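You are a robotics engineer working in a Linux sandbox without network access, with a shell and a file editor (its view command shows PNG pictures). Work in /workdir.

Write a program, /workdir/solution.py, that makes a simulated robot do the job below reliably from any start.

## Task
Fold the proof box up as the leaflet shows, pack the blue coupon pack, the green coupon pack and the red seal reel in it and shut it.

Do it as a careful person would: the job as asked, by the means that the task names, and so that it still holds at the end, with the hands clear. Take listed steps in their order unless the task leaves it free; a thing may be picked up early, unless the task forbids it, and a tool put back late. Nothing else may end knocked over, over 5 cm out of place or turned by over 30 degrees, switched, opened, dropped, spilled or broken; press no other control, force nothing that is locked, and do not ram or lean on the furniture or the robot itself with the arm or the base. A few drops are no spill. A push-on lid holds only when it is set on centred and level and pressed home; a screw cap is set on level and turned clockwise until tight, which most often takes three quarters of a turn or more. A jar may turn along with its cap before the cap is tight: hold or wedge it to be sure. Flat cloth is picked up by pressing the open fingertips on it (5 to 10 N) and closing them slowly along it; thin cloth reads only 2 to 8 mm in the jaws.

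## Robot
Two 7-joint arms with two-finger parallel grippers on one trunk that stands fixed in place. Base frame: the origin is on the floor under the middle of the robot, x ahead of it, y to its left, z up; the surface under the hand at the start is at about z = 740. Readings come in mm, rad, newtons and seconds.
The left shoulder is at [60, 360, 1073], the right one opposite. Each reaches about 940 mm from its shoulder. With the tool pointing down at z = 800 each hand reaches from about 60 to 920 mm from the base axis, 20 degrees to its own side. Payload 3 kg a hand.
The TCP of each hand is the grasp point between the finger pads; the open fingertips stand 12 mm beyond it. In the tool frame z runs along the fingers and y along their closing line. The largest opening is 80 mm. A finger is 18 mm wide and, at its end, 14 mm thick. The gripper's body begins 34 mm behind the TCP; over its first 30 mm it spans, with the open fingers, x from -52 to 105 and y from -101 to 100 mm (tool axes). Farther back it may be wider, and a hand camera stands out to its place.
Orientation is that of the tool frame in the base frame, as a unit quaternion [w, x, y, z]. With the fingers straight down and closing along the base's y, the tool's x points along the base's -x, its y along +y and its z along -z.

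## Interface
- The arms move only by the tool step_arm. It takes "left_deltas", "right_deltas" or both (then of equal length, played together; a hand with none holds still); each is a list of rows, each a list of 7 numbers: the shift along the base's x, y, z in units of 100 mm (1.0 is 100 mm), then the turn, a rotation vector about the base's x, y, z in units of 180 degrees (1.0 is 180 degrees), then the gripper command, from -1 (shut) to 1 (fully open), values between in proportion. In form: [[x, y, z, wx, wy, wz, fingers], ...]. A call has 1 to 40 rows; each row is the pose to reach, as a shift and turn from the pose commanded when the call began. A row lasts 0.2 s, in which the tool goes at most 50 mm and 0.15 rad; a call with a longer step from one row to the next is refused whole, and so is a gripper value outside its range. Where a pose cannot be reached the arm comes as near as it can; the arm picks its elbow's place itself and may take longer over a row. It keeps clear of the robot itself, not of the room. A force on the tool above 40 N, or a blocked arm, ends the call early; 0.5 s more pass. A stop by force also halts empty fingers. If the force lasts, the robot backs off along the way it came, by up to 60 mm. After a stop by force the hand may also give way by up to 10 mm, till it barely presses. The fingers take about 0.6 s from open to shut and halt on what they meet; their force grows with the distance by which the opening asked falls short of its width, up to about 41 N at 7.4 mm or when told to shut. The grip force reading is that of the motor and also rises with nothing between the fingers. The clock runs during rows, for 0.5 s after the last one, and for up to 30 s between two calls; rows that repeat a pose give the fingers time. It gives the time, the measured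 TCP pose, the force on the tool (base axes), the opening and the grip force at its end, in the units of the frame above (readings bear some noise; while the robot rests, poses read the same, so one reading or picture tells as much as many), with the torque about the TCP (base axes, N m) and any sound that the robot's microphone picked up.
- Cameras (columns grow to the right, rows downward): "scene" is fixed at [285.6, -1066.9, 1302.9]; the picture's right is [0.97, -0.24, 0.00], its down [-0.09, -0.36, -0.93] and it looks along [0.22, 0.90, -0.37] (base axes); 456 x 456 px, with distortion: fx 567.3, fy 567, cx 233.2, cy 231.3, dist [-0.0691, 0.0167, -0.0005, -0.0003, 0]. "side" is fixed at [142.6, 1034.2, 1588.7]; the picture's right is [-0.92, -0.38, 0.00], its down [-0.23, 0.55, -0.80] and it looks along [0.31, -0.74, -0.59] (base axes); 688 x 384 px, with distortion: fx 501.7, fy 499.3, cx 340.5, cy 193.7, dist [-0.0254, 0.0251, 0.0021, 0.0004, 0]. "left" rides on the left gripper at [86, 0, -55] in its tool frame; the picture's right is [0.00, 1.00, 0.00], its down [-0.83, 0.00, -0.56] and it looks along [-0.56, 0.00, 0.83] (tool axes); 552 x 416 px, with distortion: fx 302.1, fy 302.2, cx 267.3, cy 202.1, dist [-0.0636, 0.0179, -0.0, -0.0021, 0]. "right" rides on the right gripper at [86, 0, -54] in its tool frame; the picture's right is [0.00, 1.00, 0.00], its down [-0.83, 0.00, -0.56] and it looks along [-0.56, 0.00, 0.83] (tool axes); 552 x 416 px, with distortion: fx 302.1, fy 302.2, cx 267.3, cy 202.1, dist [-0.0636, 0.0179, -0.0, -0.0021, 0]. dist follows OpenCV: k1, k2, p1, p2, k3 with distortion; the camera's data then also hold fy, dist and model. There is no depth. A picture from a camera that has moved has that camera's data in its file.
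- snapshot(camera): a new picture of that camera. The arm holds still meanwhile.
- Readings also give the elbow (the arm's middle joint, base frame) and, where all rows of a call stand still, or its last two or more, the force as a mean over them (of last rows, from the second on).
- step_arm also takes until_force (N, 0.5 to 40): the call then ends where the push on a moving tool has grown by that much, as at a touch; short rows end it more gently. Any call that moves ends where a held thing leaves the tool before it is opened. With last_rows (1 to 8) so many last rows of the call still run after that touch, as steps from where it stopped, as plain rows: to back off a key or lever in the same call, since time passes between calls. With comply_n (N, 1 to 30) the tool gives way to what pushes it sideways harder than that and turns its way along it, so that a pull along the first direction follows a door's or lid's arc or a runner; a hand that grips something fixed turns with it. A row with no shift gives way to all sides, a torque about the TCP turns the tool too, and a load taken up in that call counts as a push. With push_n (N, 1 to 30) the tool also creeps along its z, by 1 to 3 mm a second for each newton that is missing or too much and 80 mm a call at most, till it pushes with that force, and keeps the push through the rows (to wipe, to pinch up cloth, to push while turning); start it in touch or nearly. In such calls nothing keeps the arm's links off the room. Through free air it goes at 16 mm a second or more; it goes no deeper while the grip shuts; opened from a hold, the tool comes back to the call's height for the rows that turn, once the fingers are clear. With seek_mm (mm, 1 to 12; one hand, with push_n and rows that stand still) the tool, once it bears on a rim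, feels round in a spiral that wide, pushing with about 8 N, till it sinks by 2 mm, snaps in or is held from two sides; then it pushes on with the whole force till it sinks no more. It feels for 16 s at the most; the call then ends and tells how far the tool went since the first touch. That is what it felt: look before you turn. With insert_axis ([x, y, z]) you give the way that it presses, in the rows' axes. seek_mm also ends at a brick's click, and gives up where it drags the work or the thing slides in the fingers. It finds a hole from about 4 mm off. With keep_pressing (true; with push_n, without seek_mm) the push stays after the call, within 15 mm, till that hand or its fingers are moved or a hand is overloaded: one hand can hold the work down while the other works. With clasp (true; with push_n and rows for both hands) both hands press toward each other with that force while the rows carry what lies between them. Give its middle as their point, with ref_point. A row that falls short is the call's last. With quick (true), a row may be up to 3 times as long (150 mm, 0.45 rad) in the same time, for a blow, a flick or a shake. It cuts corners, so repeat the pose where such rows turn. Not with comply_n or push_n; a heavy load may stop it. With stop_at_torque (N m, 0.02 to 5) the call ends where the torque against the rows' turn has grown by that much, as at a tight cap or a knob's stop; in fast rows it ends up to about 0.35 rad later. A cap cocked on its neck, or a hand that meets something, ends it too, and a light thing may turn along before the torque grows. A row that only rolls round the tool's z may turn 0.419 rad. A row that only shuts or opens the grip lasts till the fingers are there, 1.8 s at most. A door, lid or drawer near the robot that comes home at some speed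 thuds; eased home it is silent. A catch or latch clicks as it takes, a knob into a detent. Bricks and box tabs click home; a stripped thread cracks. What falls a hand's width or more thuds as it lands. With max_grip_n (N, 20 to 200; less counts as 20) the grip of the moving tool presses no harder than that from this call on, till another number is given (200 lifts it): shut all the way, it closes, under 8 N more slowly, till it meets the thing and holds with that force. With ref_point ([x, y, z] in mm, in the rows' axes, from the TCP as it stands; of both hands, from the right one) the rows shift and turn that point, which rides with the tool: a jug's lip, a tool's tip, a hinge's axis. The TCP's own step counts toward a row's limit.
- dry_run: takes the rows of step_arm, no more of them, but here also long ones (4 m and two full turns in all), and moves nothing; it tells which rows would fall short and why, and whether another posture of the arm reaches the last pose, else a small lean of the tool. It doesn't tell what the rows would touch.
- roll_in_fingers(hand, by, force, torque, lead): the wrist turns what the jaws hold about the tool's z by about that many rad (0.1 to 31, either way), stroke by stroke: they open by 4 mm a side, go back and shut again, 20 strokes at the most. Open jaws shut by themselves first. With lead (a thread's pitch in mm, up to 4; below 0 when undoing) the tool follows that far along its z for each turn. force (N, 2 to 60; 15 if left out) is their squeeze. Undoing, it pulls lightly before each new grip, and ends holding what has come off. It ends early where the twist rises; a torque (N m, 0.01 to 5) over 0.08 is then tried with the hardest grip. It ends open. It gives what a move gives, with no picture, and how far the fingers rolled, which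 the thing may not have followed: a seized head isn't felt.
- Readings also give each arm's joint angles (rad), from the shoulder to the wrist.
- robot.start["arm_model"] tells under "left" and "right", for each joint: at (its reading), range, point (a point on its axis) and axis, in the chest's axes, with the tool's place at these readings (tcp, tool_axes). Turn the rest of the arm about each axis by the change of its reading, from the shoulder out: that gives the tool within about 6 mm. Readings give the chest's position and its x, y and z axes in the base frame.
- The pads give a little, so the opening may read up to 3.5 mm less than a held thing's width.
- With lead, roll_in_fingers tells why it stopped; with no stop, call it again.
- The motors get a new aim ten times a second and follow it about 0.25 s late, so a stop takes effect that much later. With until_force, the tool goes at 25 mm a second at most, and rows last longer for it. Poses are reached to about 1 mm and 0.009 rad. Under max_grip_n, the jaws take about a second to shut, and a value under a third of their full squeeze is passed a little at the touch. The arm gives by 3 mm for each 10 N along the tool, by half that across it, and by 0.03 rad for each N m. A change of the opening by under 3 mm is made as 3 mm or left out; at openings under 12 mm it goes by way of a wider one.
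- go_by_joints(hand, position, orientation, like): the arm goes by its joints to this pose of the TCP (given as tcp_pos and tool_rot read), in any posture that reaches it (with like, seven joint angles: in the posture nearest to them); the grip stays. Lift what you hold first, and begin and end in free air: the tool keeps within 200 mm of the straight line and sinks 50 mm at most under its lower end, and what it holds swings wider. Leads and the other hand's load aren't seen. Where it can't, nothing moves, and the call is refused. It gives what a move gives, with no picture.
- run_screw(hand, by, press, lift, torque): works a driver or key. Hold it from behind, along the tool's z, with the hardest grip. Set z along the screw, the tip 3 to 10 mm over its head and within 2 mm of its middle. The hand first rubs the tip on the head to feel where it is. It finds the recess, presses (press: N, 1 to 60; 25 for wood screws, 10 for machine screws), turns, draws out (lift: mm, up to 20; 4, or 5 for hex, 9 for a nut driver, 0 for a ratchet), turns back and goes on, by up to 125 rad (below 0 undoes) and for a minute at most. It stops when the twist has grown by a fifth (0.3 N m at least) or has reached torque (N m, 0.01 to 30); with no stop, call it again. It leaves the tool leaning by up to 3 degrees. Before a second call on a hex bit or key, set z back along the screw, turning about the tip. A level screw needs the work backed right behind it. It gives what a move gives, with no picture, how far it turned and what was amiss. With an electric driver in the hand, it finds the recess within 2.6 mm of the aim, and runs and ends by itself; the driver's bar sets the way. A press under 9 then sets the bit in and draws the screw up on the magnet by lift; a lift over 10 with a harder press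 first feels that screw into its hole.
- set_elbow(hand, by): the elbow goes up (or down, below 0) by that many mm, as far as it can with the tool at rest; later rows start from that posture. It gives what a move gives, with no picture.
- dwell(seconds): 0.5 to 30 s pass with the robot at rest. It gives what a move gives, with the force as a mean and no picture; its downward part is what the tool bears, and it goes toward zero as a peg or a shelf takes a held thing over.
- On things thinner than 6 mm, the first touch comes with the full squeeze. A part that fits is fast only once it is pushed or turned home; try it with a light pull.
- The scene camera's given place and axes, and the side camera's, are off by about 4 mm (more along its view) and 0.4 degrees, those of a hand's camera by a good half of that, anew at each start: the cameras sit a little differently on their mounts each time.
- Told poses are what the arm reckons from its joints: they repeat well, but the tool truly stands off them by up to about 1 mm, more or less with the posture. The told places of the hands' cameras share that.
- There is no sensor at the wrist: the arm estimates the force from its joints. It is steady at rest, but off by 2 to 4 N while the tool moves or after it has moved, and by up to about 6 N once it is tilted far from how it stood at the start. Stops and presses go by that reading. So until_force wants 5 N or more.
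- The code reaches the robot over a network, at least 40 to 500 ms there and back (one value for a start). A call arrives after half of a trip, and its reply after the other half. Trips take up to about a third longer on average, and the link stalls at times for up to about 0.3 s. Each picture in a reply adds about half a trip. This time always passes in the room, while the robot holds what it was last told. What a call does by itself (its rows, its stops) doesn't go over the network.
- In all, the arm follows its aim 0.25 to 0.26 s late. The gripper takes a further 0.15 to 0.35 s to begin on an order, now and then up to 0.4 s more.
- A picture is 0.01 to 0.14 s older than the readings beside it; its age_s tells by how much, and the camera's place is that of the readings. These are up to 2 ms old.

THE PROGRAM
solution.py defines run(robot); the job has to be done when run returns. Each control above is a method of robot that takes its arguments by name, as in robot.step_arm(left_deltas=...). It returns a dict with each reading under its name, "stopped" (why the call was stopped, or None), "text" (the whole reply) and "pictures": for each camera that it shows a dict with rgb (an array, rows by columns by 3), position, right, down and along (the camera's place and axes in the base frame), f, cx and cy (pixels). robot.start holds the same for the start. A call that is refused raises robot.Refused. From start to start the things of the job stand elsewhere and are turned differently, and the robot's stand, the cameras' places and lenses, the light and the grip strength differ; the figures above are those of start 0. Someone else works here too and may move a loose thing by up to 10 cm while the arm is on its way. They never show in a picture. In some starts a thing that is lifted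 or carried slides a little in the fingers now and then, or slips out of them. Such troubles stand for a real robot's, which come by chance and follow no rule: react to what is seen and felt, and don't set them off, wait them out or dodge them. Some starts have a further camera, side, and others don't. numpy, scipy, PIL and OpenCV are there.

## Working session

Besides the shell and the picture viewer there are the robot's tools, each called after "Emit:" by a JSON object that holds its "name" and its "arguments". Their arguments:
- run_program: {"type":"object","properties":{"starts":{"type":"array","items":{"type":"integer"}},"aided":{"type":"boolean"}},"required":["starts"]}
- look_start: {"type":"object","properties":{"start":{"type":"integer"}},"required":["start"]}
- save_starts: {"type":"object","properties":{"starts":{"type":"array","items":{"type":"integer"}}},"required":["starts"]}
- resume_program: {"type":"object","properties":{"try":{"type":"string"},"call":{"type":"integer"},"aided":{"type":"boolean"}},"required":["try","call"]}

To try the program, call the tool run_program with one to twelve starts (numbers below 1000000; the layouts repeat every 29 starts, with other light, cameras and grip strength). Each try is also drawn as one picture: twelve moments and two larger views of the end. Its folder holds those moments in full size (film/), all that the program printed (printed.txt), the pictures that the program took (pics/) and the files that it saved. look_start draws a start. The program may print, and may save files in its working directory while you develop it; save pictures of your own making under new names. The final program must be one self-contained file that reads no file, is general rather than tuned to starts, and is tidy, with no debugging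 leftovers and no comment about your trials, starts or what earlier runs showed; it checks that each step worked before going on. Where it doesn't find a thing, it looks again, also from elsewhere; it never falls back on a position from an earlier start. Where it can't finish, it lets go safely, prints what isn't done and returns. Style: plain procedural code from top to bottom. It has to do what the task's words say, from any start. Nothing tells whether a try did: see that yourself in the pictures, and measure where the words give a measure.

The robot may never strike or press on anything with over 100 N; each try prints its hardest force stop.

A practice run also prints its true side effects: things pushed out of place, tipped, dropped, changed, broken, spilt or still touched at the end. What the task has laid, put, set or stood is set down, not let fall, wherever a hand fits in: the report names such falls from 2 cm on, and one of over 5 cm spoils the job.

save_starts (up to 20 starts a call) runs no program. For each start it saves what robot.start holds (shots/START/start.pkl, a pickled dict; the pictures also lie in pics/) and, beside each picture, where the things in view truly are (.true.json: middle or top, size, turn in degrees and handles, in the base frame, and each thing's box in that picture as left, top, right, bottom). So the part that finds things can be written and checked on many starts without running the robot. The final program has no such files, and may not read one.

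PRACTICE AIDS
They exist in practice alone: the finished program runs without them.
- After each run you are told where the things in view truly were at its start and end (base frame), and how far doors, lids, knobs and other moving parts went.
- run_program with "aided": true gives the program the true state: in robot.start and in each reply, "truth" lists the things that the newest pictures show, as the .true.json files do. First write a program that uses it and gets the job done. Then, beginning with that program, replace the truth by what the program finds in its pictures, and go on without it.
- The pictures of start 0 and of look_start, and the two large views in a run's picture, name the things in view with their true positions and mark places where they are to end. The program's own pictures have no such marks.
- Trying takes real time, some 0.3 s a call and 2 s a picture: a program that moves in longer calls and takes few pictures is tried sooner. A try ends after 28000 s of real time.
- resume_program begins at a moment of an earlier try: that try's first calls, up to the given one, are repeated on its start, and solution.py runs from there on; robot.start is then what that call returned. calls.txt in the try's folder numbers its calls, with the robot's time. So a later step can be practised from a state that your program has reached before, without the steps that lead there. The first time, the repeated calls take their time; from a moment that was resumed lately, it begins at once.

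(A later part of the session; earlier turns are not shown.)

Emit:
{"name": "resume_program", "arguments": {"try": "runs/016_start22", "call": 18, "aided": true}}

```text
start 22: the program crashed; ended at 240 s after 109 calls; force stops 11, the hardest at 72 N; side effects: none; picture: runs/017_start22/film.png
truly, at the start (base frame, mm): proof box middle [510.0, -61.0, 741.0], turned 1.0 degrees; blue coupon pack middle [430.0, 335.0, 750.0], turned 130.0 degrees; proof box inside top [510.0, -59.0, 743.0], turned 1.0 degrees; green coupon pack middle [722.0, 280.0, 750.0], turned 160.0 degrees; red seal reel middle [462.0, -420.0, 751.0], turned 150.0 degrees; leaflet middle [796.0, -174.0, 873.0], turned -97.0 degrees; proof box right front ear middle [627.0, -172.0, 741.0], turned to -0.0 degrees (shut 90.0, open 0.0); proof box inner wall middle [512.0, -226.0, 741.0], turned to 0.0 degrees (shut 90.0, open 0.0); proof box wall top middle [512.0, -199.0, 741.0], turned to -0.0 degrees (shut 90.0, open 0.0); proof box front wall middle [511.0, -172.0, 741.0], turned to -0.0 degrees (shut 90.0, open 0.0); proof box lid flap middle [506.0, 256.0, 741.0], turned to 0.0 degrees (shut 90.0, open 0.0); proof box lid middle [507.0, 155.0, 741.0], turned to 0.0 degrees (shut 90.0, open 0.0); proof box right side middle [626.0, -60.0, 741.0], turned to 0.0 degrees (shut 90.0, open 0.0); proof box left lid wing middle [402.0, 157.0, 741.0], turned to 0.0 degrees (shut 90.0, open 0.0); proof box left front ear middle [396.0, -175.0, 741.0], turned to -0.0 degrees (shut 90.0, open 0.0); proof box right lid wing middle [613.0, 160.0, 741.0], turned to 0.0 degrees (shut 90.0, open 0.0)
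truly, at the end (base frame, mm): proof box middle [512.0, -61.0, 742.0], turned 1.0 degrees; blue coupon pack middle [430.0, 335.0, 750.0], turned 130.0 degrees; proof box inside top [512.0, -59.0, 743.0], turned 1.0 degrees; green coupon pack middle [722.0, 280.0, 750.0], turned 160.0 degrees; red seal reel middle [462.0, -420.0, 751.0], turned 150.0 degrees; proof box left front ear middle [397.0, -175.0, 742.0], turned to 0.0 degrees (shut 90.0, open 0.0); proof box lid flap middle [508.0, 243.0, 760.0], turned to 69.6 degrees (shut 90.0, open 0.0); proof box lid middle [509.0, 155.0, 741.0], turned to 0.0 degrees (shut 90.0, open 0.0); proof box right lid wing middle [615.0, 159.0, 742.0], turned to 0.4 degrees (shut 90.0, open 0.0); proof box left lid wing middle [403.0, 157.0, 742.0], turned to 0.5 degrees (shut 90.0, open 0.0); proof box inner wall middle [513.0, -226.0, 742.0], turned to -0.0 degrees (shut 90.0, open 0.0); proof box left side middle [396.0, -62.0, 742.0], turned to 0.0 degrees (shut 90.0, open 0.0); proof box wall top middle [513.0, -199.0, 742.0], turned to -0.0 degrees (shut 90.0, open 0.0); proof box front wall middle [513.0, -172.0, 742.0], turned to 0.0 degrees (shut 90.0, open 0.0); proof box back wall middle [510.0, 50.0, 742.0], turned to -0.1 degrees (shut 90.0, open 0.0); proof box right back ear middle [626.0, 50.0, 742.0], turned to -0.0 degrees (shut 90.0, open 0.0)
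truly, parts that move: proof box right front ear turns from 90 (shut) to 0 (open) degrees: -0 at the start, -0 to -0 on the way, 0 at the end; proof box inner wall turns from 90 (shut) to 0 (open) degrees: 0 at the start, 0 to 0 on the way, -0 at the end; proof box wall top turns from 90 (shut) to 0 (open) degrees: -0 at the start, -0 to -0 on the way, -0 at the end; proof box front wall turns from 90 (shut) to 0 (open) degrees: -0 at the start, -0 to -0 on the way, 0 at the end; proof box lid flap turns from 90 (shut) to 0 (open) degrees: 0 at the start, 0 to 118 on the way, 69.6 at the end; proof box lid turns from 90 (shut) to 0 (open) degrees: 0 at the start, 0 to 0.1 on the way, 0 at the end; proof box right side turns from 90 (shut) to 0 (open) degrees: 0 at the start, 0 to 0 on the way, -0 at the end; proof box left lid wing turns from 90 (shut) to 0 (open) degrees: 0 at the start, 0 to 0.5 on the way, 0.5 at the end
1.2] w 10.0 stopped in row 1 (right hand): the arm was blocked (hand on the robot's body); the commanded pose is now the measured one
[233]  r tip [-60.7  -7.4  -8.9] err [ -4.7  -7.4 -14.9] rot 15.0 F [ 0.6  1.  -1.3] w 80.0 stopped in row 8 (right hand): the arm was blocked (hand on something outside); the commanded pose is now the measured one right hand out of reach, approached as far as the arm can: row 8 (row 8: the arm would meet the robot's body; short by 4.0 mm and 0.087 rad)
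[235]  r tip [-60.7  -7.3  -9.4] err [-0.   0.2 -5.5] rot 0.1 F [-2.6 -0.7 -2.3] w 79.6  right hand out of reach, approached as far as the arm can: row 1 (row 1: the arm would meet the robot's body; short by 5.0 mm and 0.0 rad)
[235]  r tip [-60.7  -7.3  -9.4] err [-0.7 -7.3 -5.5] rot 14.4 F [-2.5 -0.2 -3.2] w 79.6  right hand out of reach, approached as far as the arm can: row 1 (row 1: the arm would meet the robot's body; short by 5.0 mm and 0.122 rad)
[238]  r tip [-60.9  -7.1  -8.9] err [ 0.2 -0.1 -6. ] rot 0.2 F [-1.   1.3  1. ] w 79.8  right hand out of reach, approached as far as the arm can: row 1 (row 1: the arm would meet the robot's body; short by 6.0 mm and 0.0 rad)
[238]  r tip [-60.9  -7.1  -8.9] err [ 4.1 -7.1 -6. ] rot 14.2 F [-0.6  1.6  0.9] w 79.8  right hand out of reach, approached as far as the arm can: row 1 (row 1: the arm would meet the robot's body; short by 5.0 mm and 0.122 rad)
Traceback (most recent call last):
  File "solution.py", line 97, in run
    play(right=W([-d,0,z+6],R,w)); touch(h,W([-d,0,-135],R,w),step=2.5); p=inbox(h); z=p[2]; out.append((round(-p[0]),round(-z,1))); play(right=here(h,[0,0,6]))
                                   ~~~~~^^^^^^^^^^^^^^^^^^^^^^^^^^^^^^^
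  File "solution.py", line 70, in touch
    def touch(h,wp,step=1.5,f=6,tag=''): return play(**{h:wp},until_force=f,step=step,tag=tag)
                                                ~~~~^^^^^^^^^^^^^^^^^^^^^^^^^^^^^^^^^^^^^^^^^^
  File "solution.py", line 53, in play
    r=S['robot'].step_arm(**args,**kw); note(r)
Refused: row 1 steps farther than a row can; nothing moved
```

```bash
cd /workdir; ls; ls dev runs; grep -E "TRUE|^-x|^y0|^y80|^\[np|^\[[0-9.]+," runs/017_start22/printed.txt | cut -c1-300 | head -80
```

```text
dev
pics
runs
shots
solution.py
start0
dev:
a.png
b.png
c.png
cam.py
e1.py
geo.py
lib0.py
lib1.py
m1.png
m2.png
mont.py

runs:
003_start22
004_start22
005_start22
006_start22
007_start22
008_start22
009_start22
010_start22
011_start22
012_start22
013_start22
014_start22
015_start22
016_start22
017_start22
   TRUE held [511.0, -61.0, 742.0] 1.0 0 {'lf': 115}
   TRUE rel 0 [511.0, -61.0, 742.0] 1.0 0 {'lf': 58}
   TRUE held [511.0, -61.0, 742.0] 1.0 0 {'lf': 116}
   TRUE rel 3 [511.0, -61.0, 742.0] 1.0 0 {'lf': 66}
   TRUE held [511.0, -61.0, 742.0] 1.0 0 {'lf': 118}
   TRUE rel 10 [511.0, -61.0, 742.0] 1.0 0 {'lf': 69}
   TRUE held [512.0, -61.0, 742.0] 1.0 0 {'lf': 116}
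   TRUE rel 30 [512.0, -61.0, 742.0] 1.0 0 {'lf': 69}
   TRUE held [512.0, -61.0, 742.0] 1.0 0 {'lf': 117}
   TRUE rel 30 [512.0, -61.0, 742.0] 1.0 0 {'lf': 69}
   TRUE  [512.0, -61.0, 742.0] 1.0 0 {'lf': 69}
[np.float64(301.0), np.float64(301.2)] -0.14323915036829843
-x [(11, -0.2), (15, -0.3), (18, 45.9), (24, 54.5), (26, 56.8), (33, 57.1), (40, 56.7), (48, 56.9)]
y0 [(45, 57.0), (45, 51.9), (49, 50.4), (48, 49.6), (47, 50.2), (47, 50.4), (48, 51.2), (48, 51.0), (48, 50.7), (49, 50.8)]
```

```bash
cd /workdir; cat dev/lib1.py; echo ------; cat dev/e1.py; echo -----; cat dev/mont.py; echo ----; cat dev/cam.py
```

```text
import numpy as np, cv2, json, pickle
from scipy.spatial.transform import Rotation as Rot, Slerp
S = {}
np.set_printoptions(suppress=True,precision=1)
HANDS=('left','right')
def quat2R(q): return Rot.from_quat([q[1],q[2],q[3],q[0]]).as_matrix()
def meas(h): return np.array(S['r'][h+'_tcp_pos'],float),quat2R(S['r'][h+'_tool_rot'])
def init(robot):
    S['robot']=robot; S['r']=robot.start; S['T']={}
    S['cmd']={h:meas(h)+(min(80,robot.start[h+'_width']),) for h in HANDS}
    note(robot.start)
def note(r):
    S['r']={**S['r'],**r}
    for t in r.get('truth',[]) or []: S['T'][t['name'].replace('proof box ','')]=t
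def tool(z,x):
    z=np.array(z,float); z/=np.linalg.norm(z); x=np.array(x,float); x=x-z*(x@z); x/=np.linalg.norm(x)
    return np.column_stack([x,np.cross(z,x),z])
def rx(d): return Rot.from_euler('x',d,degrees=True).as_matrix()
def ry(d): return Rot.from_euler('y',d,degrees=True).as_matrix()
def rz(d): return Rot.from_euler('z',d,degrees=True).as_matrix()
def down(cam_deg):
    a=np.radians(cam_deg); return tool([0,0,-1],[np.cos(a),np.sin(a),0])
def setbox(x=None,y=None,yaw=None):
    if x is None:
        t=S['T']['proof box']; x,y=t['centre'][:2]; yaw=t['yaw']
    S['o']=np.array([x,y,740.]); S['B']=rz(yaw)
def W(p,R,w,at=(0,0,12)):
    R=S['B']@R
    return (S['o']+S['B']@np.array(p,float)-R@np.array(at,float),R,w)
def inbox(h,at=(0,0,12)):
    p,R=meas(h); return S['B'].T@(p+R@np.array(at,float)-S['o'])
def play(left=None,right=None,step=40,turn=0.14,tag='',**kw):
    ways={h:(w if isinstance(w,list) else [w]) for h,w in (('left',left),('right',right)) if w is not None}
    n=max(len(w) for w in ways.values())
    for h in ways: ways[h]=[S['cmd'][h]]+ways[h]+[ways[h][-1]]*(n-len(ways[h]))
    seq={h:[] for h in ways}
    for i in range(n):
        k=1
        for w in ways.values():
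            k=max(k,np.linalg.norm(w[i+1][0]-w[i][0])/step,Rot.from_matrix(w[i+1][1]@w[i][1].T).magnitude()/turn)
        k=int(np.ceil(k-1e-6))
        for h,w in ways.items():
            rv=Rot.from_matrix(w[i+1][1]@w[i][1].T).as_rotvec()
            for j in range(1,k+1):
                t=j/k
                seq[h].append((w[i][0]*(1-t)+w[i+1][0]*t,Rot.from_rotvec(rv*t).as_matrix()@w[i][1],w[i][2]*(1-t)+w[i+1][2]*t))
    m=len(next(iter(seq.values())))
    for a in range(0,m,40):
        args={}
        for h in seq:
            p0,R0,_=S['cmd'][h]
            args[h+'_deltas']=[[float(v) for v in list((p-p0)/100)+list(Rot.from_matrix(R@R0.T).as_rotvec()/np.pi)+[np.clip(w/40-1,-1,1)]] for p,R,w in seq[h][a:a+40]]
        r=S['robot'].step_arm(**args,**kw); note(r)
        for h in seq:
            S['cmd'][h]=seq[h][a:a+40][-1]
            if r['stopped'] or 'push_n' in kw or 'comply_n' in kw or 'out of reach' in r['text']: S['cmd'][h]=meas(h)+(S['cmd'][h][2],)
        if r['stopped']: break
    for h in (seq if (tag or S.get('v',1) or 'out of reach' in r['text'] or (r['stopped'] and 'as much' not in r['stopped'])) else []):
        e=meas(h)[0]-seq[h][-1][0]
        print(f"[{r['time']:.0f}] {tag} {h[0]} tip",np.round(inbox(h),1),'err',np.round(S['B'].T@e,1),'rot %.1f'%np.degrees(Rot.from_matrix(meas(h)[1]@seq[h][-1][1].T).magnitude()),'F',np.round(S['B'].T@np.array(r[h+'_force']),1),'w',r[h+'_width'],('TOUCH' if 'as much as was asked' in r['stopped'] else r['stopped']) if r['stopped'] else '',*[l for l in r['text'].split('\n') if not l.startswith(('time','left_','right_','chest','stopped','left joints','right joints','stops so far'))])
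    return r
def here(h,d=(0,0,0),w=None):
    p,R,w0=S['cmd'][h]; return (p+S['B']@np.array(d,float),R,w0 if w is None else w)
def look(cam='scene',tag=''):
    r=S['robot'].snapshot(camera=cam); note(r)
    seen={t['name'].replace('proof box ','') for t in r.get('truth',[])}
    b=S['T'].get('proof box')
    if b: print('   TRUE',tag,b['centre'],b['yaw'],b['tilt'],{''.join(x[0] for x in k.split()) if k not in('lid',) else k:int(t['now']) for k,t in S['T'].items() if 'now' in t and k in seen and abs(t['now'])>0.6})
    return r
def touch(h,wp,step=1.5,f=6,tag=''): return play(**{h:wp},until_force=f,step=step,tag=tag)
def press(h,n=30): play(**{h:[here(h)]*3},push_n=n,keep_pressing=True,insert_axis=[0,0,-1])
------
def run(robot):
    init(robot); setbox(510,-61,0.75); S['v']=0
    p=S['cmd']['left']
    for t in (0,3,10,30,30):
        if t: robot.dwell(seconds=t)
        look('left','held')
        play(left=here('left',[0,35,0]),step=12); look('left','rel %d'%t)
        play(left=p,step=12)
    play(left=here('left',[0,35,0]),step=12); robot.dwell(seconds=30); look('left')
    play(left=here('left',[0,0,200]),right=here('right',[0,0,150]))
    setbox(0,0,0); h='right'
    play(right=W([400,-200,150],down(130),0)); play(right=W([280,-270,100],down(180),0))
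    e=[]
    for y in (-300,-220):
        play(right=W([290,y,20],down(180),0)); play(right=W([290,y,-6],down(180),0))
        touch(h,W([400,y,-6],down(180),0),step=3); e.append(inbox(h)[0]+9)
        play(right=here(h,[-20,0,0])); play(right=here(h,[0,0,30]))
    a=np.degrees(np.arctan2(e[0]-e[1],80)); print(e,a)
    setbox(e[0],-300,a)
    for name,cam,w,ds in (('-x',180,0,(11,14,18,23,28,33,40,48)),('y0',-90,0,(16,19,23,28,40,60,80,92,98,103)),('y80',-90,80,(56,60,65,70)),('+x',0,0,(35,50,65,80,90,100))):
        R=down(cam); out=[]
        play(right=here(h,[0,0,40-inbox(h)[2]])); 
        if name=='+x': play(right=W([-50,0,40],down(-45),w))
        play(right=W([-ds[0],0,40],R,w)); z=0
        for d in ds:
            play(right=W([-d,0,z+6],R,w)); touch(h,W([-d,0,-135],R,w),step=2.5); p=inbox(h); z=p[2]; out.append((round(-p[0]),round(-z,1))); play(right=here(h,[0,0,6]))
        print(name,[(a,float(b)) for a,b in out])
-----
import sys,glob,cv2,numpy as np,os
# usage: mont.py run cols scale pattern-or-indices...
run=sys.argv[1]
d=sorted(glob.glob('runs/*'))[-1] if run=='last' else glob.glob(f'runs/{int(run):03d}_*')[0]
cols=int(sys.argv[2]); sc=float(sys.argv[3])
allf=sorted(f for f in glob.glob(d+'/pics/*.png') if not os.path.basename(f).startswith('000'))
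fs=[]
for a in sys.argv[4:]:
    if ':' in a:
        i,j=a.split(':'); fs+=allf[int(i) if i else None:int(j) if j else None]
    elif a.lstrip('-').isdigit(): fs.append(allf[int(a)])
    else: fs+=sorted(glob.glob(d+'/'+a))
ims=[]
for f in fs:
    im=cv2.imread(f)
    if 'left' in f or 'right' in f: im=im[::-1,::-1]
    im=np.clip(im*min(2.0,125/max(1,np.median(im))),0,255).astype(np.uint8)
    im=cv2.resize(im,None,fx=sc,fy=sc,interpolation=cv2.INTER_CUBIC if sc>1 else cv2.INTER_AREA)
    cv2.putText(im,os.path.basename(f)[:-4],(4,16),0,0.55,(0,255,255),2); ims.append(im)
H=max(i.shape[0] for i in ims); Wd=max(i.shape[1] for i in ims)
rows=(len(ims)+cols-1)//cols
o=np.zeros((rows*H,cols*Wd,3),np.uint8)
for k,i in enumerate(ims): o[k//cols*H:k//cols*H+i.shape[0],k%cols*Wd:k%cols*Wd+i.shape[1]]=i
cv2.imwrite('dev/a.png',o); print(d,o.shape,len(allf))
----
import numpy as np,cv2,json
def load(path):
    c=json.load(open(path+'.json'))
    c={k:(np.array(v) if isinstance(v,list) else v) for k,v in c.items()}
    c['rgb']=cv2.imread(path+'.png')[:,:,::-1].copy()
    return c
def project(c,P):
    P=np.asarray(P,float); d=P-c['position']
    z=d@c['along']; x=d@c['right']/z; y=d@c['down']/z
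    k1,k2,p1,p2,k3=c['dist']; r2=x*x+y*y; g=1+k1*r2+k2*r2*r2+k3*r2**3
    xd=x*g+2*p1*x*y+p2*(r2+2*x*x); yd=y*g+p1*(r2+2*y*y)+2*p2*x*y
    return np.stack([c['f']*xd+c['cx'],c['fy']*yd+c['cy']],-1)
def rectify(c,o,ex,ey,xr,yr,s):
    xs=np.arange(xr[0],xr[1],1/s); ys=np.arange(yr[0],yr[1],1/s)
    P=np.array(o)+xs[None,:,None]*np.array(ex)+ys[:,None,None]*np.array(ey)
    uv=project(c,P).astype(np.float32)
    return cv2.remap(c['rgb'],uv[...,0],uv[...,1],cv2.INTER_CUBIC)
```

View /workdir/start0/pics/000_scene.png

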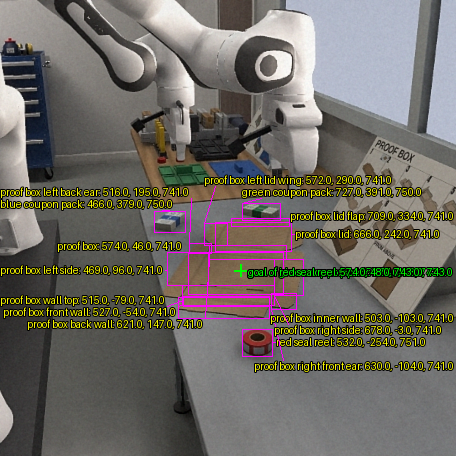

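```bash
cd /workdir; cat runs/017_start22/printed.txt | cut -c1-260 | tail -30; ls runs/016_start22 runs/016_start22/pics; cat runs/016_start22/calls.txt | head -50; cat shots/22/pics/000_scene.true.json | head -c 5000
```

```text
[226]  r tip [-47.9  -6.  -50. ] err [54.6 -5.4 -5.3] rot 61.4 F [ 0.8  2.  -2. ] w 0.0  right hand out of reach, approached as far as the arm can: row 1 (row 1: the arm would meet the robot's body; short by 7.0 mm and 0.14 rad)
[227]  r tip [-49.1  -6.2 -50.8] err [53.3 -5.5 84.2] rot 59.7 F [ 0.1  1.5 -0.4] w 0.0 stopped in row 3 (right hand): the arm was blocked (hand on the robot's body); the commanded pose is now the measured one
[228]  r tip [-48.9  -6.  -50.2] err [ 0.2  0.1 -5.4] rot 0.1 F [ 0.4  2.9 -2.6] w 0.0  right hand out of reach, approached as far as the arm can: row 1 (row 1: the arm would meet the robot's body; short by 5.0 mm and 0.0 rad)
y0 [(45, 57.0), (45, 51.9), (49, 50.4), (48, 49.6), (47, 50.2), (47, 50.4), (48, 51.2), (48, 51.0), (48, 50.7), (49, 50.8)]
[229]  r tip [-48.9  -6.1 -50.2] err [  0.   -0.1 -90.2] rot 0.0 F [ 0.6  3.1 -2.6] w 0.0  right hand out of reach, approached as far as the arm can: row 1 (row 1: the arm would meet the robot's body; short by 30.0 mm and 0.0 rad)
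[230]  r tip [-48.6  -6.7 -49.8] err [  6.8  -6.  -89.8] rot 59.9 F [-0.9  0.7 -1.2] w 10.0 stopped in row 1 (right hand): the arm was blocked (hand on the robot's body); the commanded pose is now the measured one
[233]  r tip [-60.7  -7.4  -8.9] err [ -4.7  -7.4 -14.9] rot 15.0 F [ 0.6  1.  -1.3] w 80.0 stopped in row 8 (right hand): the arm was blocked (hand on something outside); the commanded pose is now the measured one right hand out of reach, approached as far as
[235]  r tip [-60.7  -7.3  -9.4] err [-0.   0.2 -5.5] rot 0.1 F [-2.6 -0.7 -2.3] w 79.6  right hand out of reach, approached as far as the arm can: row 1 (row 1: the arm would meet the robot's body; short by 5.0 mm and 0.0 rad)
[235]  r tip [-60.7  -7.3  -9.4] err [-0.7 -7.3 -5.5] rot 14.4 F [-2.5 -0.2 -3.2] w 79.6  right hand out of reach, approached as far as the arm can: row 1 (row 1: the arm would meet the robot's body; short by 5.0 mm and 0.122 rad)
[238]  r tip [-60.9  -7.1  -8.9] err [ 0.2 -0.1 -6. ] rot 0.2 F [-1.   1.3  1. ] w 79.8  right hand out of reach, approached as far as the arm can: row 1 (row 1: the arm would meet the robot's body; short by 6.0 mm and 0.0 rad)
[238]  r tip [-60.9  -7.1  -8.9] err [ 4.1 -7.1 -6. ] rot 14.2 F [-0.6  1.6  0.9] w 79.8  right hand out of reach, approached as far as the arm can: row 1 (row 1: the arm would meet the robot's body; short by 5.0 mm and 0.122 rad)
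Traceback (most recent call last):
  File "solution.py", line 97, in run
    play(right=W([-d,0,z+6],R,w)); touch(h,W([-d,0,-135],R,w),step=2.5); p=inbox(h); z=p[2]; out.append((round(-p[0]),round(-z,1))); play(right=here(h,[0,0,6]))
                                   ~~~~~^^^^^^^^^^^^^^^^^^^^^^^^^^^^^^^
  File "solution.py", line 70, in touch
    def touch(h,wp,step=1.5,f=6,tag=''): return play(**{h:wp},until_force=f,step=step,tag=tag)
                                                ~~~~^^^^^^^^^^^^^^^^^^^^^^^^^^^^^^^^^^^^^^^^^^
  File "solution.py", line 53, in play
    r=S['robot'].step_arm(**args,**kw); note(r)
Refused: row 1 steps farther than a row can; nothing moved
runs/016_start22:
calls.txt
film
film.png
pics
printed.txt
solution.py

runs/016_start22/pics:
000_left.json
000_left.png
000_right.json
000_right.png
000_scene.json
000_scene.png
000_side.json
000_side.png
016_left.json
016_left.png
019_left.json
019_left.png
024_left.json
024_left.png
026_left.json
026_left.png
029_left.json
029_left.png
031_left.json
031_left.png
034_left.json
034_left.png
036_left.json
036_left.png
039_left.json
039_left.png
041_left.json
041_left.png
044_left.json
044_left.png
046_left.json
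046_left.png
049_left.json
049_left.png
051_left.json
051_left.png
1 3.0 s step_arm
2 5.4 s step_arm
3 6.6 s step_arm
4 8.4 s step_arm
5 9.7 s step_arm
6 10.9 s step_arm
7 12.5 s step_arm
8 13.3 s step_arm
9 14.5 s step_arm
10 16.2 s step_arm
11 17.8 s step_arm
12 20.4 s step_arm
13 20.5 s snapshot
14 22.1 s step_arm
15 22.2 s snapshot
16 23.4 s step_arm
17 24.2 s step_arm
18 27.8 s step_arm
19 27.9 s snapshot
20 29.8 s step_arm
21 29.9 s snapshot
22 33.1 s step_arm
23 33.2 s snapshot
24 35.5 s step_arm
25 35.6 s snapshot
26 39.1 s step_arm
27 39.2 s snapshot
28 41.6 s step_arm
29 41.7 s snapshot
30 45.2 s step_arm
31 45.3 s snapshot
32 47.7 s step_arm
33 47.9 s snapshot
34 51.3 s step_arm
35 51.4 s snapshot
36 54.0 s step_arm
37 54.1 s snapshot
38 57.6 s step_arm
39 57.7 s snapshot
40 60.6 s step_arm
41 60.7 s snapshot
{"time_s": 0.0, "things": [{"name": "proof box", "centre": [510.0, -61.0, 741.0], "size": [183.0, 173.0, 3.0], "yaw": 1.0, "tilt": 0, "foot_top_z": [740.0, 743.0], "box": [215, 249, 330, 287]}, {"name": "blue coupon pack", "centre": [430.0, 335.0, 750.0], "size": [95.0, 48.0, 21.0], "yaw": 130.0, "tilt": 0, "foot_top_z": [740.0, 761.0], "box": [175, 326, 216, 376]}, {"name": "proof box inside", "top": [510.0, -59.0, 743.0], "size": [156.0, 136.0], "yaw": 1.0}, {"name": "green coupon pack", "centre": [722.0, 280.0, 750.0], "size": [95.0, 48.0, 21.0], "yaw": 160.0, "tilt": 0, "foot_top_z": [740.0, 761.0], "box": [54, 279, 101, 312]}, {"name": "red seal reel", "centre": [462.0, -420.0, 751.0], "size": [52.0, 52.0, 22.0], "yaw": 150.0, "tilt": 0, "foot_top_z": [740.0, 762.0], "box": [341, 222, 362, 235]}, {"name": "leaflet", "centre": [796.0, -174.0, 873.0], "size": [420.0, 193.0, 265.0], "yaw": -97.0, "tilt": 0, "foot_top_z": [740.0, 1005.0], "box": [105, 128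, 271, 263]}, {"name": "proof box right front ear", "centre": [627.0, -172.0, 741.0], "handles": [[623.0, -195.0, 741.0]], "moves": "turns", "axis": [-1.0, -0.01, 0.0], "pivot": [627.0, -143.0, 741.0], "now": -0.0, "shut_open": [90.0, 0.0], "box": [238, 241, 265, 249]}, {"name": "proof box inner wall", "centre": [512.0, -226.0, 741.0], "handles": [[512.0, -242.0, 741.0]], "moves": "turns", "axis": [-1.0, -0.01, 0.0], "pivot": [512.0, -202.0, 741.0], "now": 0.0, "shut_open": [90.0, 0.0], "box": [268, 239, 343, 254]}, {"name": "proof box wall top", "centre": [512.0, -199.0, 741.0], "moves": "turns", "axis": [-1.0, -0.01, 0.0], "pivot": [512.0, -195.0, 741.0], "now": -0.0, "shut_open": [90.0, 0.0], "box": [266, 243, 338, 255]}, {"name": "proof box front wall", "centre": [511.0, -172.0, 741.0], "moves": "turns", "axis": [-1.0, -0.01, 0.0], "pivot": [511.0, -147.0, 741.0], "now": -0.0, "shut_open": [90.0, 0.0], "box": [255, 244, 338, 262]}, {"name": "proof box lid flap", "centre": [506.0, 256.0, 741.0], "handles": [[506.0, 269.0, 741.0]], "moves": "turns", "axis": [1.0, 0.01, 0.0], "pivot": [507.0, 237.0, 741.0], "now": 0.0, "shut_open": [90.0, 0.0], "box": [141, 306, 236, 338]}, {"name": "proof box lid", "centre": [507.0, 155.0, 741.0], "moves": "turns", "axis": [1.0, 0.01, 0.0], "pivot": [508.0, 74.0, 741.0], "now": 0.0, "shut_open": [90.0, 0.0], "box": [149, 278, 285, 331]}, {"name": "proof box right side", "centre": [626.0, -60.0, 741.0], "moves": "turns", "axis": [0.01, -1.0, 0.0], "pivot": [602.0, -60.0, 741.0], "now": 0.0, "shut_open": [90.0, 0.0], "box": [197, 246, 253, 270]}, {"name": "proof box left lid wing", "centre": [402.0, 157.0, 741.0], "handles": [[388.0, 168.0, 741.0]], "moves": "turns", "axis": [-0.01, 1.0, 0.0], "pivot": [420.0, 154.0, 741.0], "now": 0.0,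 "shut_open": [90.0, 0.0], "box": [242, 295, 294, 331]}, {"name": "proof box left front ear", "centre": [396.0, -175.0, 741.0], "handles": [[406.0, -197.0, 741.0]], "moves": "turns", "axis": [-1.0, -0.01, 0.0], "pivot": [395.0, -145.0, 741.0], "now": -0.0, "shut_open": [90.0, 0.0], "box": [332, 254, 356, 265]}, {"name": "proof box right lid wing", "centre": [613.0, 160.0, 741.0], "handles": [[626.0, 171.0, 741.0]], "moves": "turns", "axis": [0.01, -1.0, 0.0], "pivot": [594.0, 156.0, 741.0], "now": 0.0, "shut_open": [90.0, 0.0], "box": [140, 278, 201, 305]}]}
```

```bash
cd /workdir; cat dev/geo.py; ls pics runs/003_start22/pics runs/004_start22/pics; cat runs/016_start22/solution.py | sed -n '/^def run/,$p'; cat runs/015_start22/solution.py | sed -n '/^def press/,$p';  cat runs/014_start22/solution.py | sed -n '/^def look/,$p'
```

```text
import json,glob,numpy as np,collections
acc=collections.defaultdict(lambda:collections.defaultdict(list))
for s in range(29):
    T={}
    for f in glob.glob(f'shots/{s}/pics/*.true.json'):
        for t in json.load(open(f))['things']: T[t['name']]=t
    b=T['proof box']; a=np.radians(b['yaw']); c=np.array(b['centre'])
    R=np.array([[np.cos(a),-np.sin(a),0],[np.sin(a),np.cos(a),0],[0,0,1]])
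    for n,t in T.items():
        if 'moves' in t:
            acc[n]['centre'].append(R.T@(np.array(t['centre'])-c)); acc[n]['pivot'].append(R.T@(np.array(t['pivot'])-c)); acc[n]['axis'].append(R.T@np.array(t['axis']))
            if 'handles' in t: acc[n]['h'].append(R.T@(np.array(t['handles'][0])-c))
for n in sorted(acc):
    print(n,len(acc[n]['centre']),{k:np.round(np.mean(v,0),1).tolist() for k,v in acc[n].items()}, np.round(np.std(acc[n]['centre'],0),1))
pics:

runs/003_start22/pics:
000_left.json
000_left.png
000_right.json
000_right.png
000_scene.json
000_scene.png
000_side.json
000_side.png
003_right.json
003_right.png
005_right.json
005_right.png
008_right.json
008_right.png
010_right.json
010_right.png
012_right.json
012_right.png
014_right.json
014_right.png
017_right.json
017_right.png
020_right.json
020_right.png
023_right.json
023_right.png
025_right.json
025_right.png
026_scene.json
026_scene.png

runs/004_start22/pics:
000_left.json
000_left.png
000_right.json
000_right.png
000_scene.json
000_scene.png
000_side.json
000_side.png
008_right.json
008_right.png
def run(robot):
    init(robot); setbox(510,-61,0.75); S['v']=0
    # flap: left hand works from +Y, right hand holds the lid
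    RH=rx(40)@down(90)
    RR=rx(1)@down(90)
    play(right=W([0,-50,150],down(150),80),left=W([0,345,100],RR,0))
    play(right=W([0,170,100],RH,80)); play(right=W([0,170,13],RH,80)); touch('right',W([0,170,0],RH,80))
    X=10; w=0; at=(-9,0,12); pre=7
    play(left=W([X,342,10],RR,w,at)); play(left=W([X,342,4],RR,w,at),step=2)
    touch('left',W([X,342,-5],RR,w,at),tag='table')
    z=inbox('left',at)[2]+0.8
    play(left=W([X,342,z],RR,w,at))
    press('right')
    touch('left',W([X,325,z],RR,w,at),f=7,tag='edge',step=2)
    y=inbox('left',at)[1]
    def arc(a,r=39-pre): return W([X,y-39+r*np.cos(np.radians(a)),z+r*np.sin(np.radians(a))],RR,w,at)
    play(left=[arc(0,37),arc(0,35),arc(0,33),arc(0),arc(1)],tag='pre')
    play(left=[arc(a) for a in (3,6,10,15,22,30,38,45,52,60)],tag='up'); look('left')
    play(left=here('left',[0,25,5])); look('left','rel')
    RR=rx(-15)@down(90); y0=y-39
    def P(a,r=30):
        a=np.radians(a); return W([X,y0+r*np.cos(a)+1.5*np.sin(a),1.5+r*np.sin(a)-1.5*np.cos(a)],RR,w,at)
    play(left=W([X,350,30],RR,w,at)); play(left=W([X,350,8],RR,w,at))
    def E(a,drop=10):
        a=np.radians(a); return W([X,y0+39*np.cos(a)+1.5*np.sin(a)-drop*0.27,max(6,1.5+39*np.sin(a)-1.5*np.cos(a)-drop)],RR,w,at)
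    def Q(a): return E(a) if a<=75 else P(a)
    for top in (120,140,155,165,175,183):
        a0=S['T']['lid flap']['now']
        play(left=[Q(a) for a in list(np.arange(a0-3,top-15,10))+[top-15,top-10,top-6,top-3,top,top]],tag='go'); look('left','held')
        play(left=[Q(a) for a in np.arange(top,45,-15)]+[Q(45)]); look('left','rel')
def look(cam='scene',tag=''):
    r=S['robot'].snapshot(camera=cam); note(r)
    seen={t['name'].replace('proof box ','') for t in r.get('truth',[])}
    b=S['T'].get('proof box')
    if b: print('   TRUE',tag,b['centre'],b['yaw'],b['tilt'],{''.join(x[0] for x in k.split()) if k not in('lid',) else k:int(t['now']) for k,t in S['T'].items() if 'now' in t and k in seen and abs(t['now'])>0.6})
    return r
def run(robot):
    init(robot); setbox(510,-61,0.75); S['v']=0
    RL=rx(-40)@down(-90)
    RR=ry(1)@down(180)
    play(left=W([40,100,150],down(-150),80),right=W([-150,0,100],RR,20))
    play(left=W([40,30,100],RL,80))
    play(left=W([40,30,15],RL,80))
    play(left=W([40,30,-5],RL,80),until_force=8)
    Y=20; w=20; at=(-9,0,12); pre=7
    play(right=W([-145,Y,10],RR,w,at)); play(right=W([-145,Y,4],RR,w,at),step=2)
    play(right=W([-145,Y,-5],RR,w,at),until_force=6,step=1.5,tag='table')
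    z=inbox('right',at)[2]+0.8
    play(right=W([-145,Y,z],RR,w,at))
    r=play(left=[here('left')]*3,push_n=30,keep_pressing=True,insert_axis=[0,0,-1])
    play(right=W([-130,Y,z],RR,w,at),until_force=7,tag='edge',step=2)
    x=inbox('right',at)[0]
    def arc(a,r=48-pre): return W([x+48-r*np.cos(np.radians(a)),Y,z+r*np.sin(np.radians(a))],RR,w,at)
    play(right=[arc(0,46),arc(0,44),arc(0,42),arc(0),arc(1)],tag='pre')
    play(right=[arc(a) for a in (3,6,10,15,22,30,38,45)],tag='up'); look('right')
    play(right=here('right',[-20,0,5])); look('right','rel')
    RR=ry(-15)@down(180)
    def P(a,r=36):
        a=np.radians(a); return W([-(91.5+r*np.cos(a)+1.5*np.sin(a)),Y,1.5+r*np.sin(a)-1.5*np.cos(a)],RR,w,at)
    play(right=W([-160,Y,30],RR,w,at))
    play(right=W([-160,Y,8],RR,w,at))
    a0=S['T']['left side']['now']
    if a0<8: return
    def E(a,drop=10):
        a=np.radians(a); return W([-(91.5+48*np.cos(a)+1.5*np.sin(a))+drop*0.27,Y,max(6,1.5+48*np.sin(a)-1.5*np.cos(a)-drop)],RR,w,at)
    def Q(a): return E(a) if a<=75 else P(a)
    for top in (60,90,90,105,120,135):
        a0=S['T']['left side']['now']
        play(right=[Q(a) for a in list(np.arange(a0-3,top,8))+[top]],tag='go'); look('right','held')
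        play(right=[Q(a) for a in np.arange(top,top-50,-10)]+[Q(top-50)]); look('right','rel')
    play(right=here('right',[-20,0,10]))
    robot.dwell(seconds=5); look('right');robot.dwell(seconds=20); look('right'); look('scene')
```

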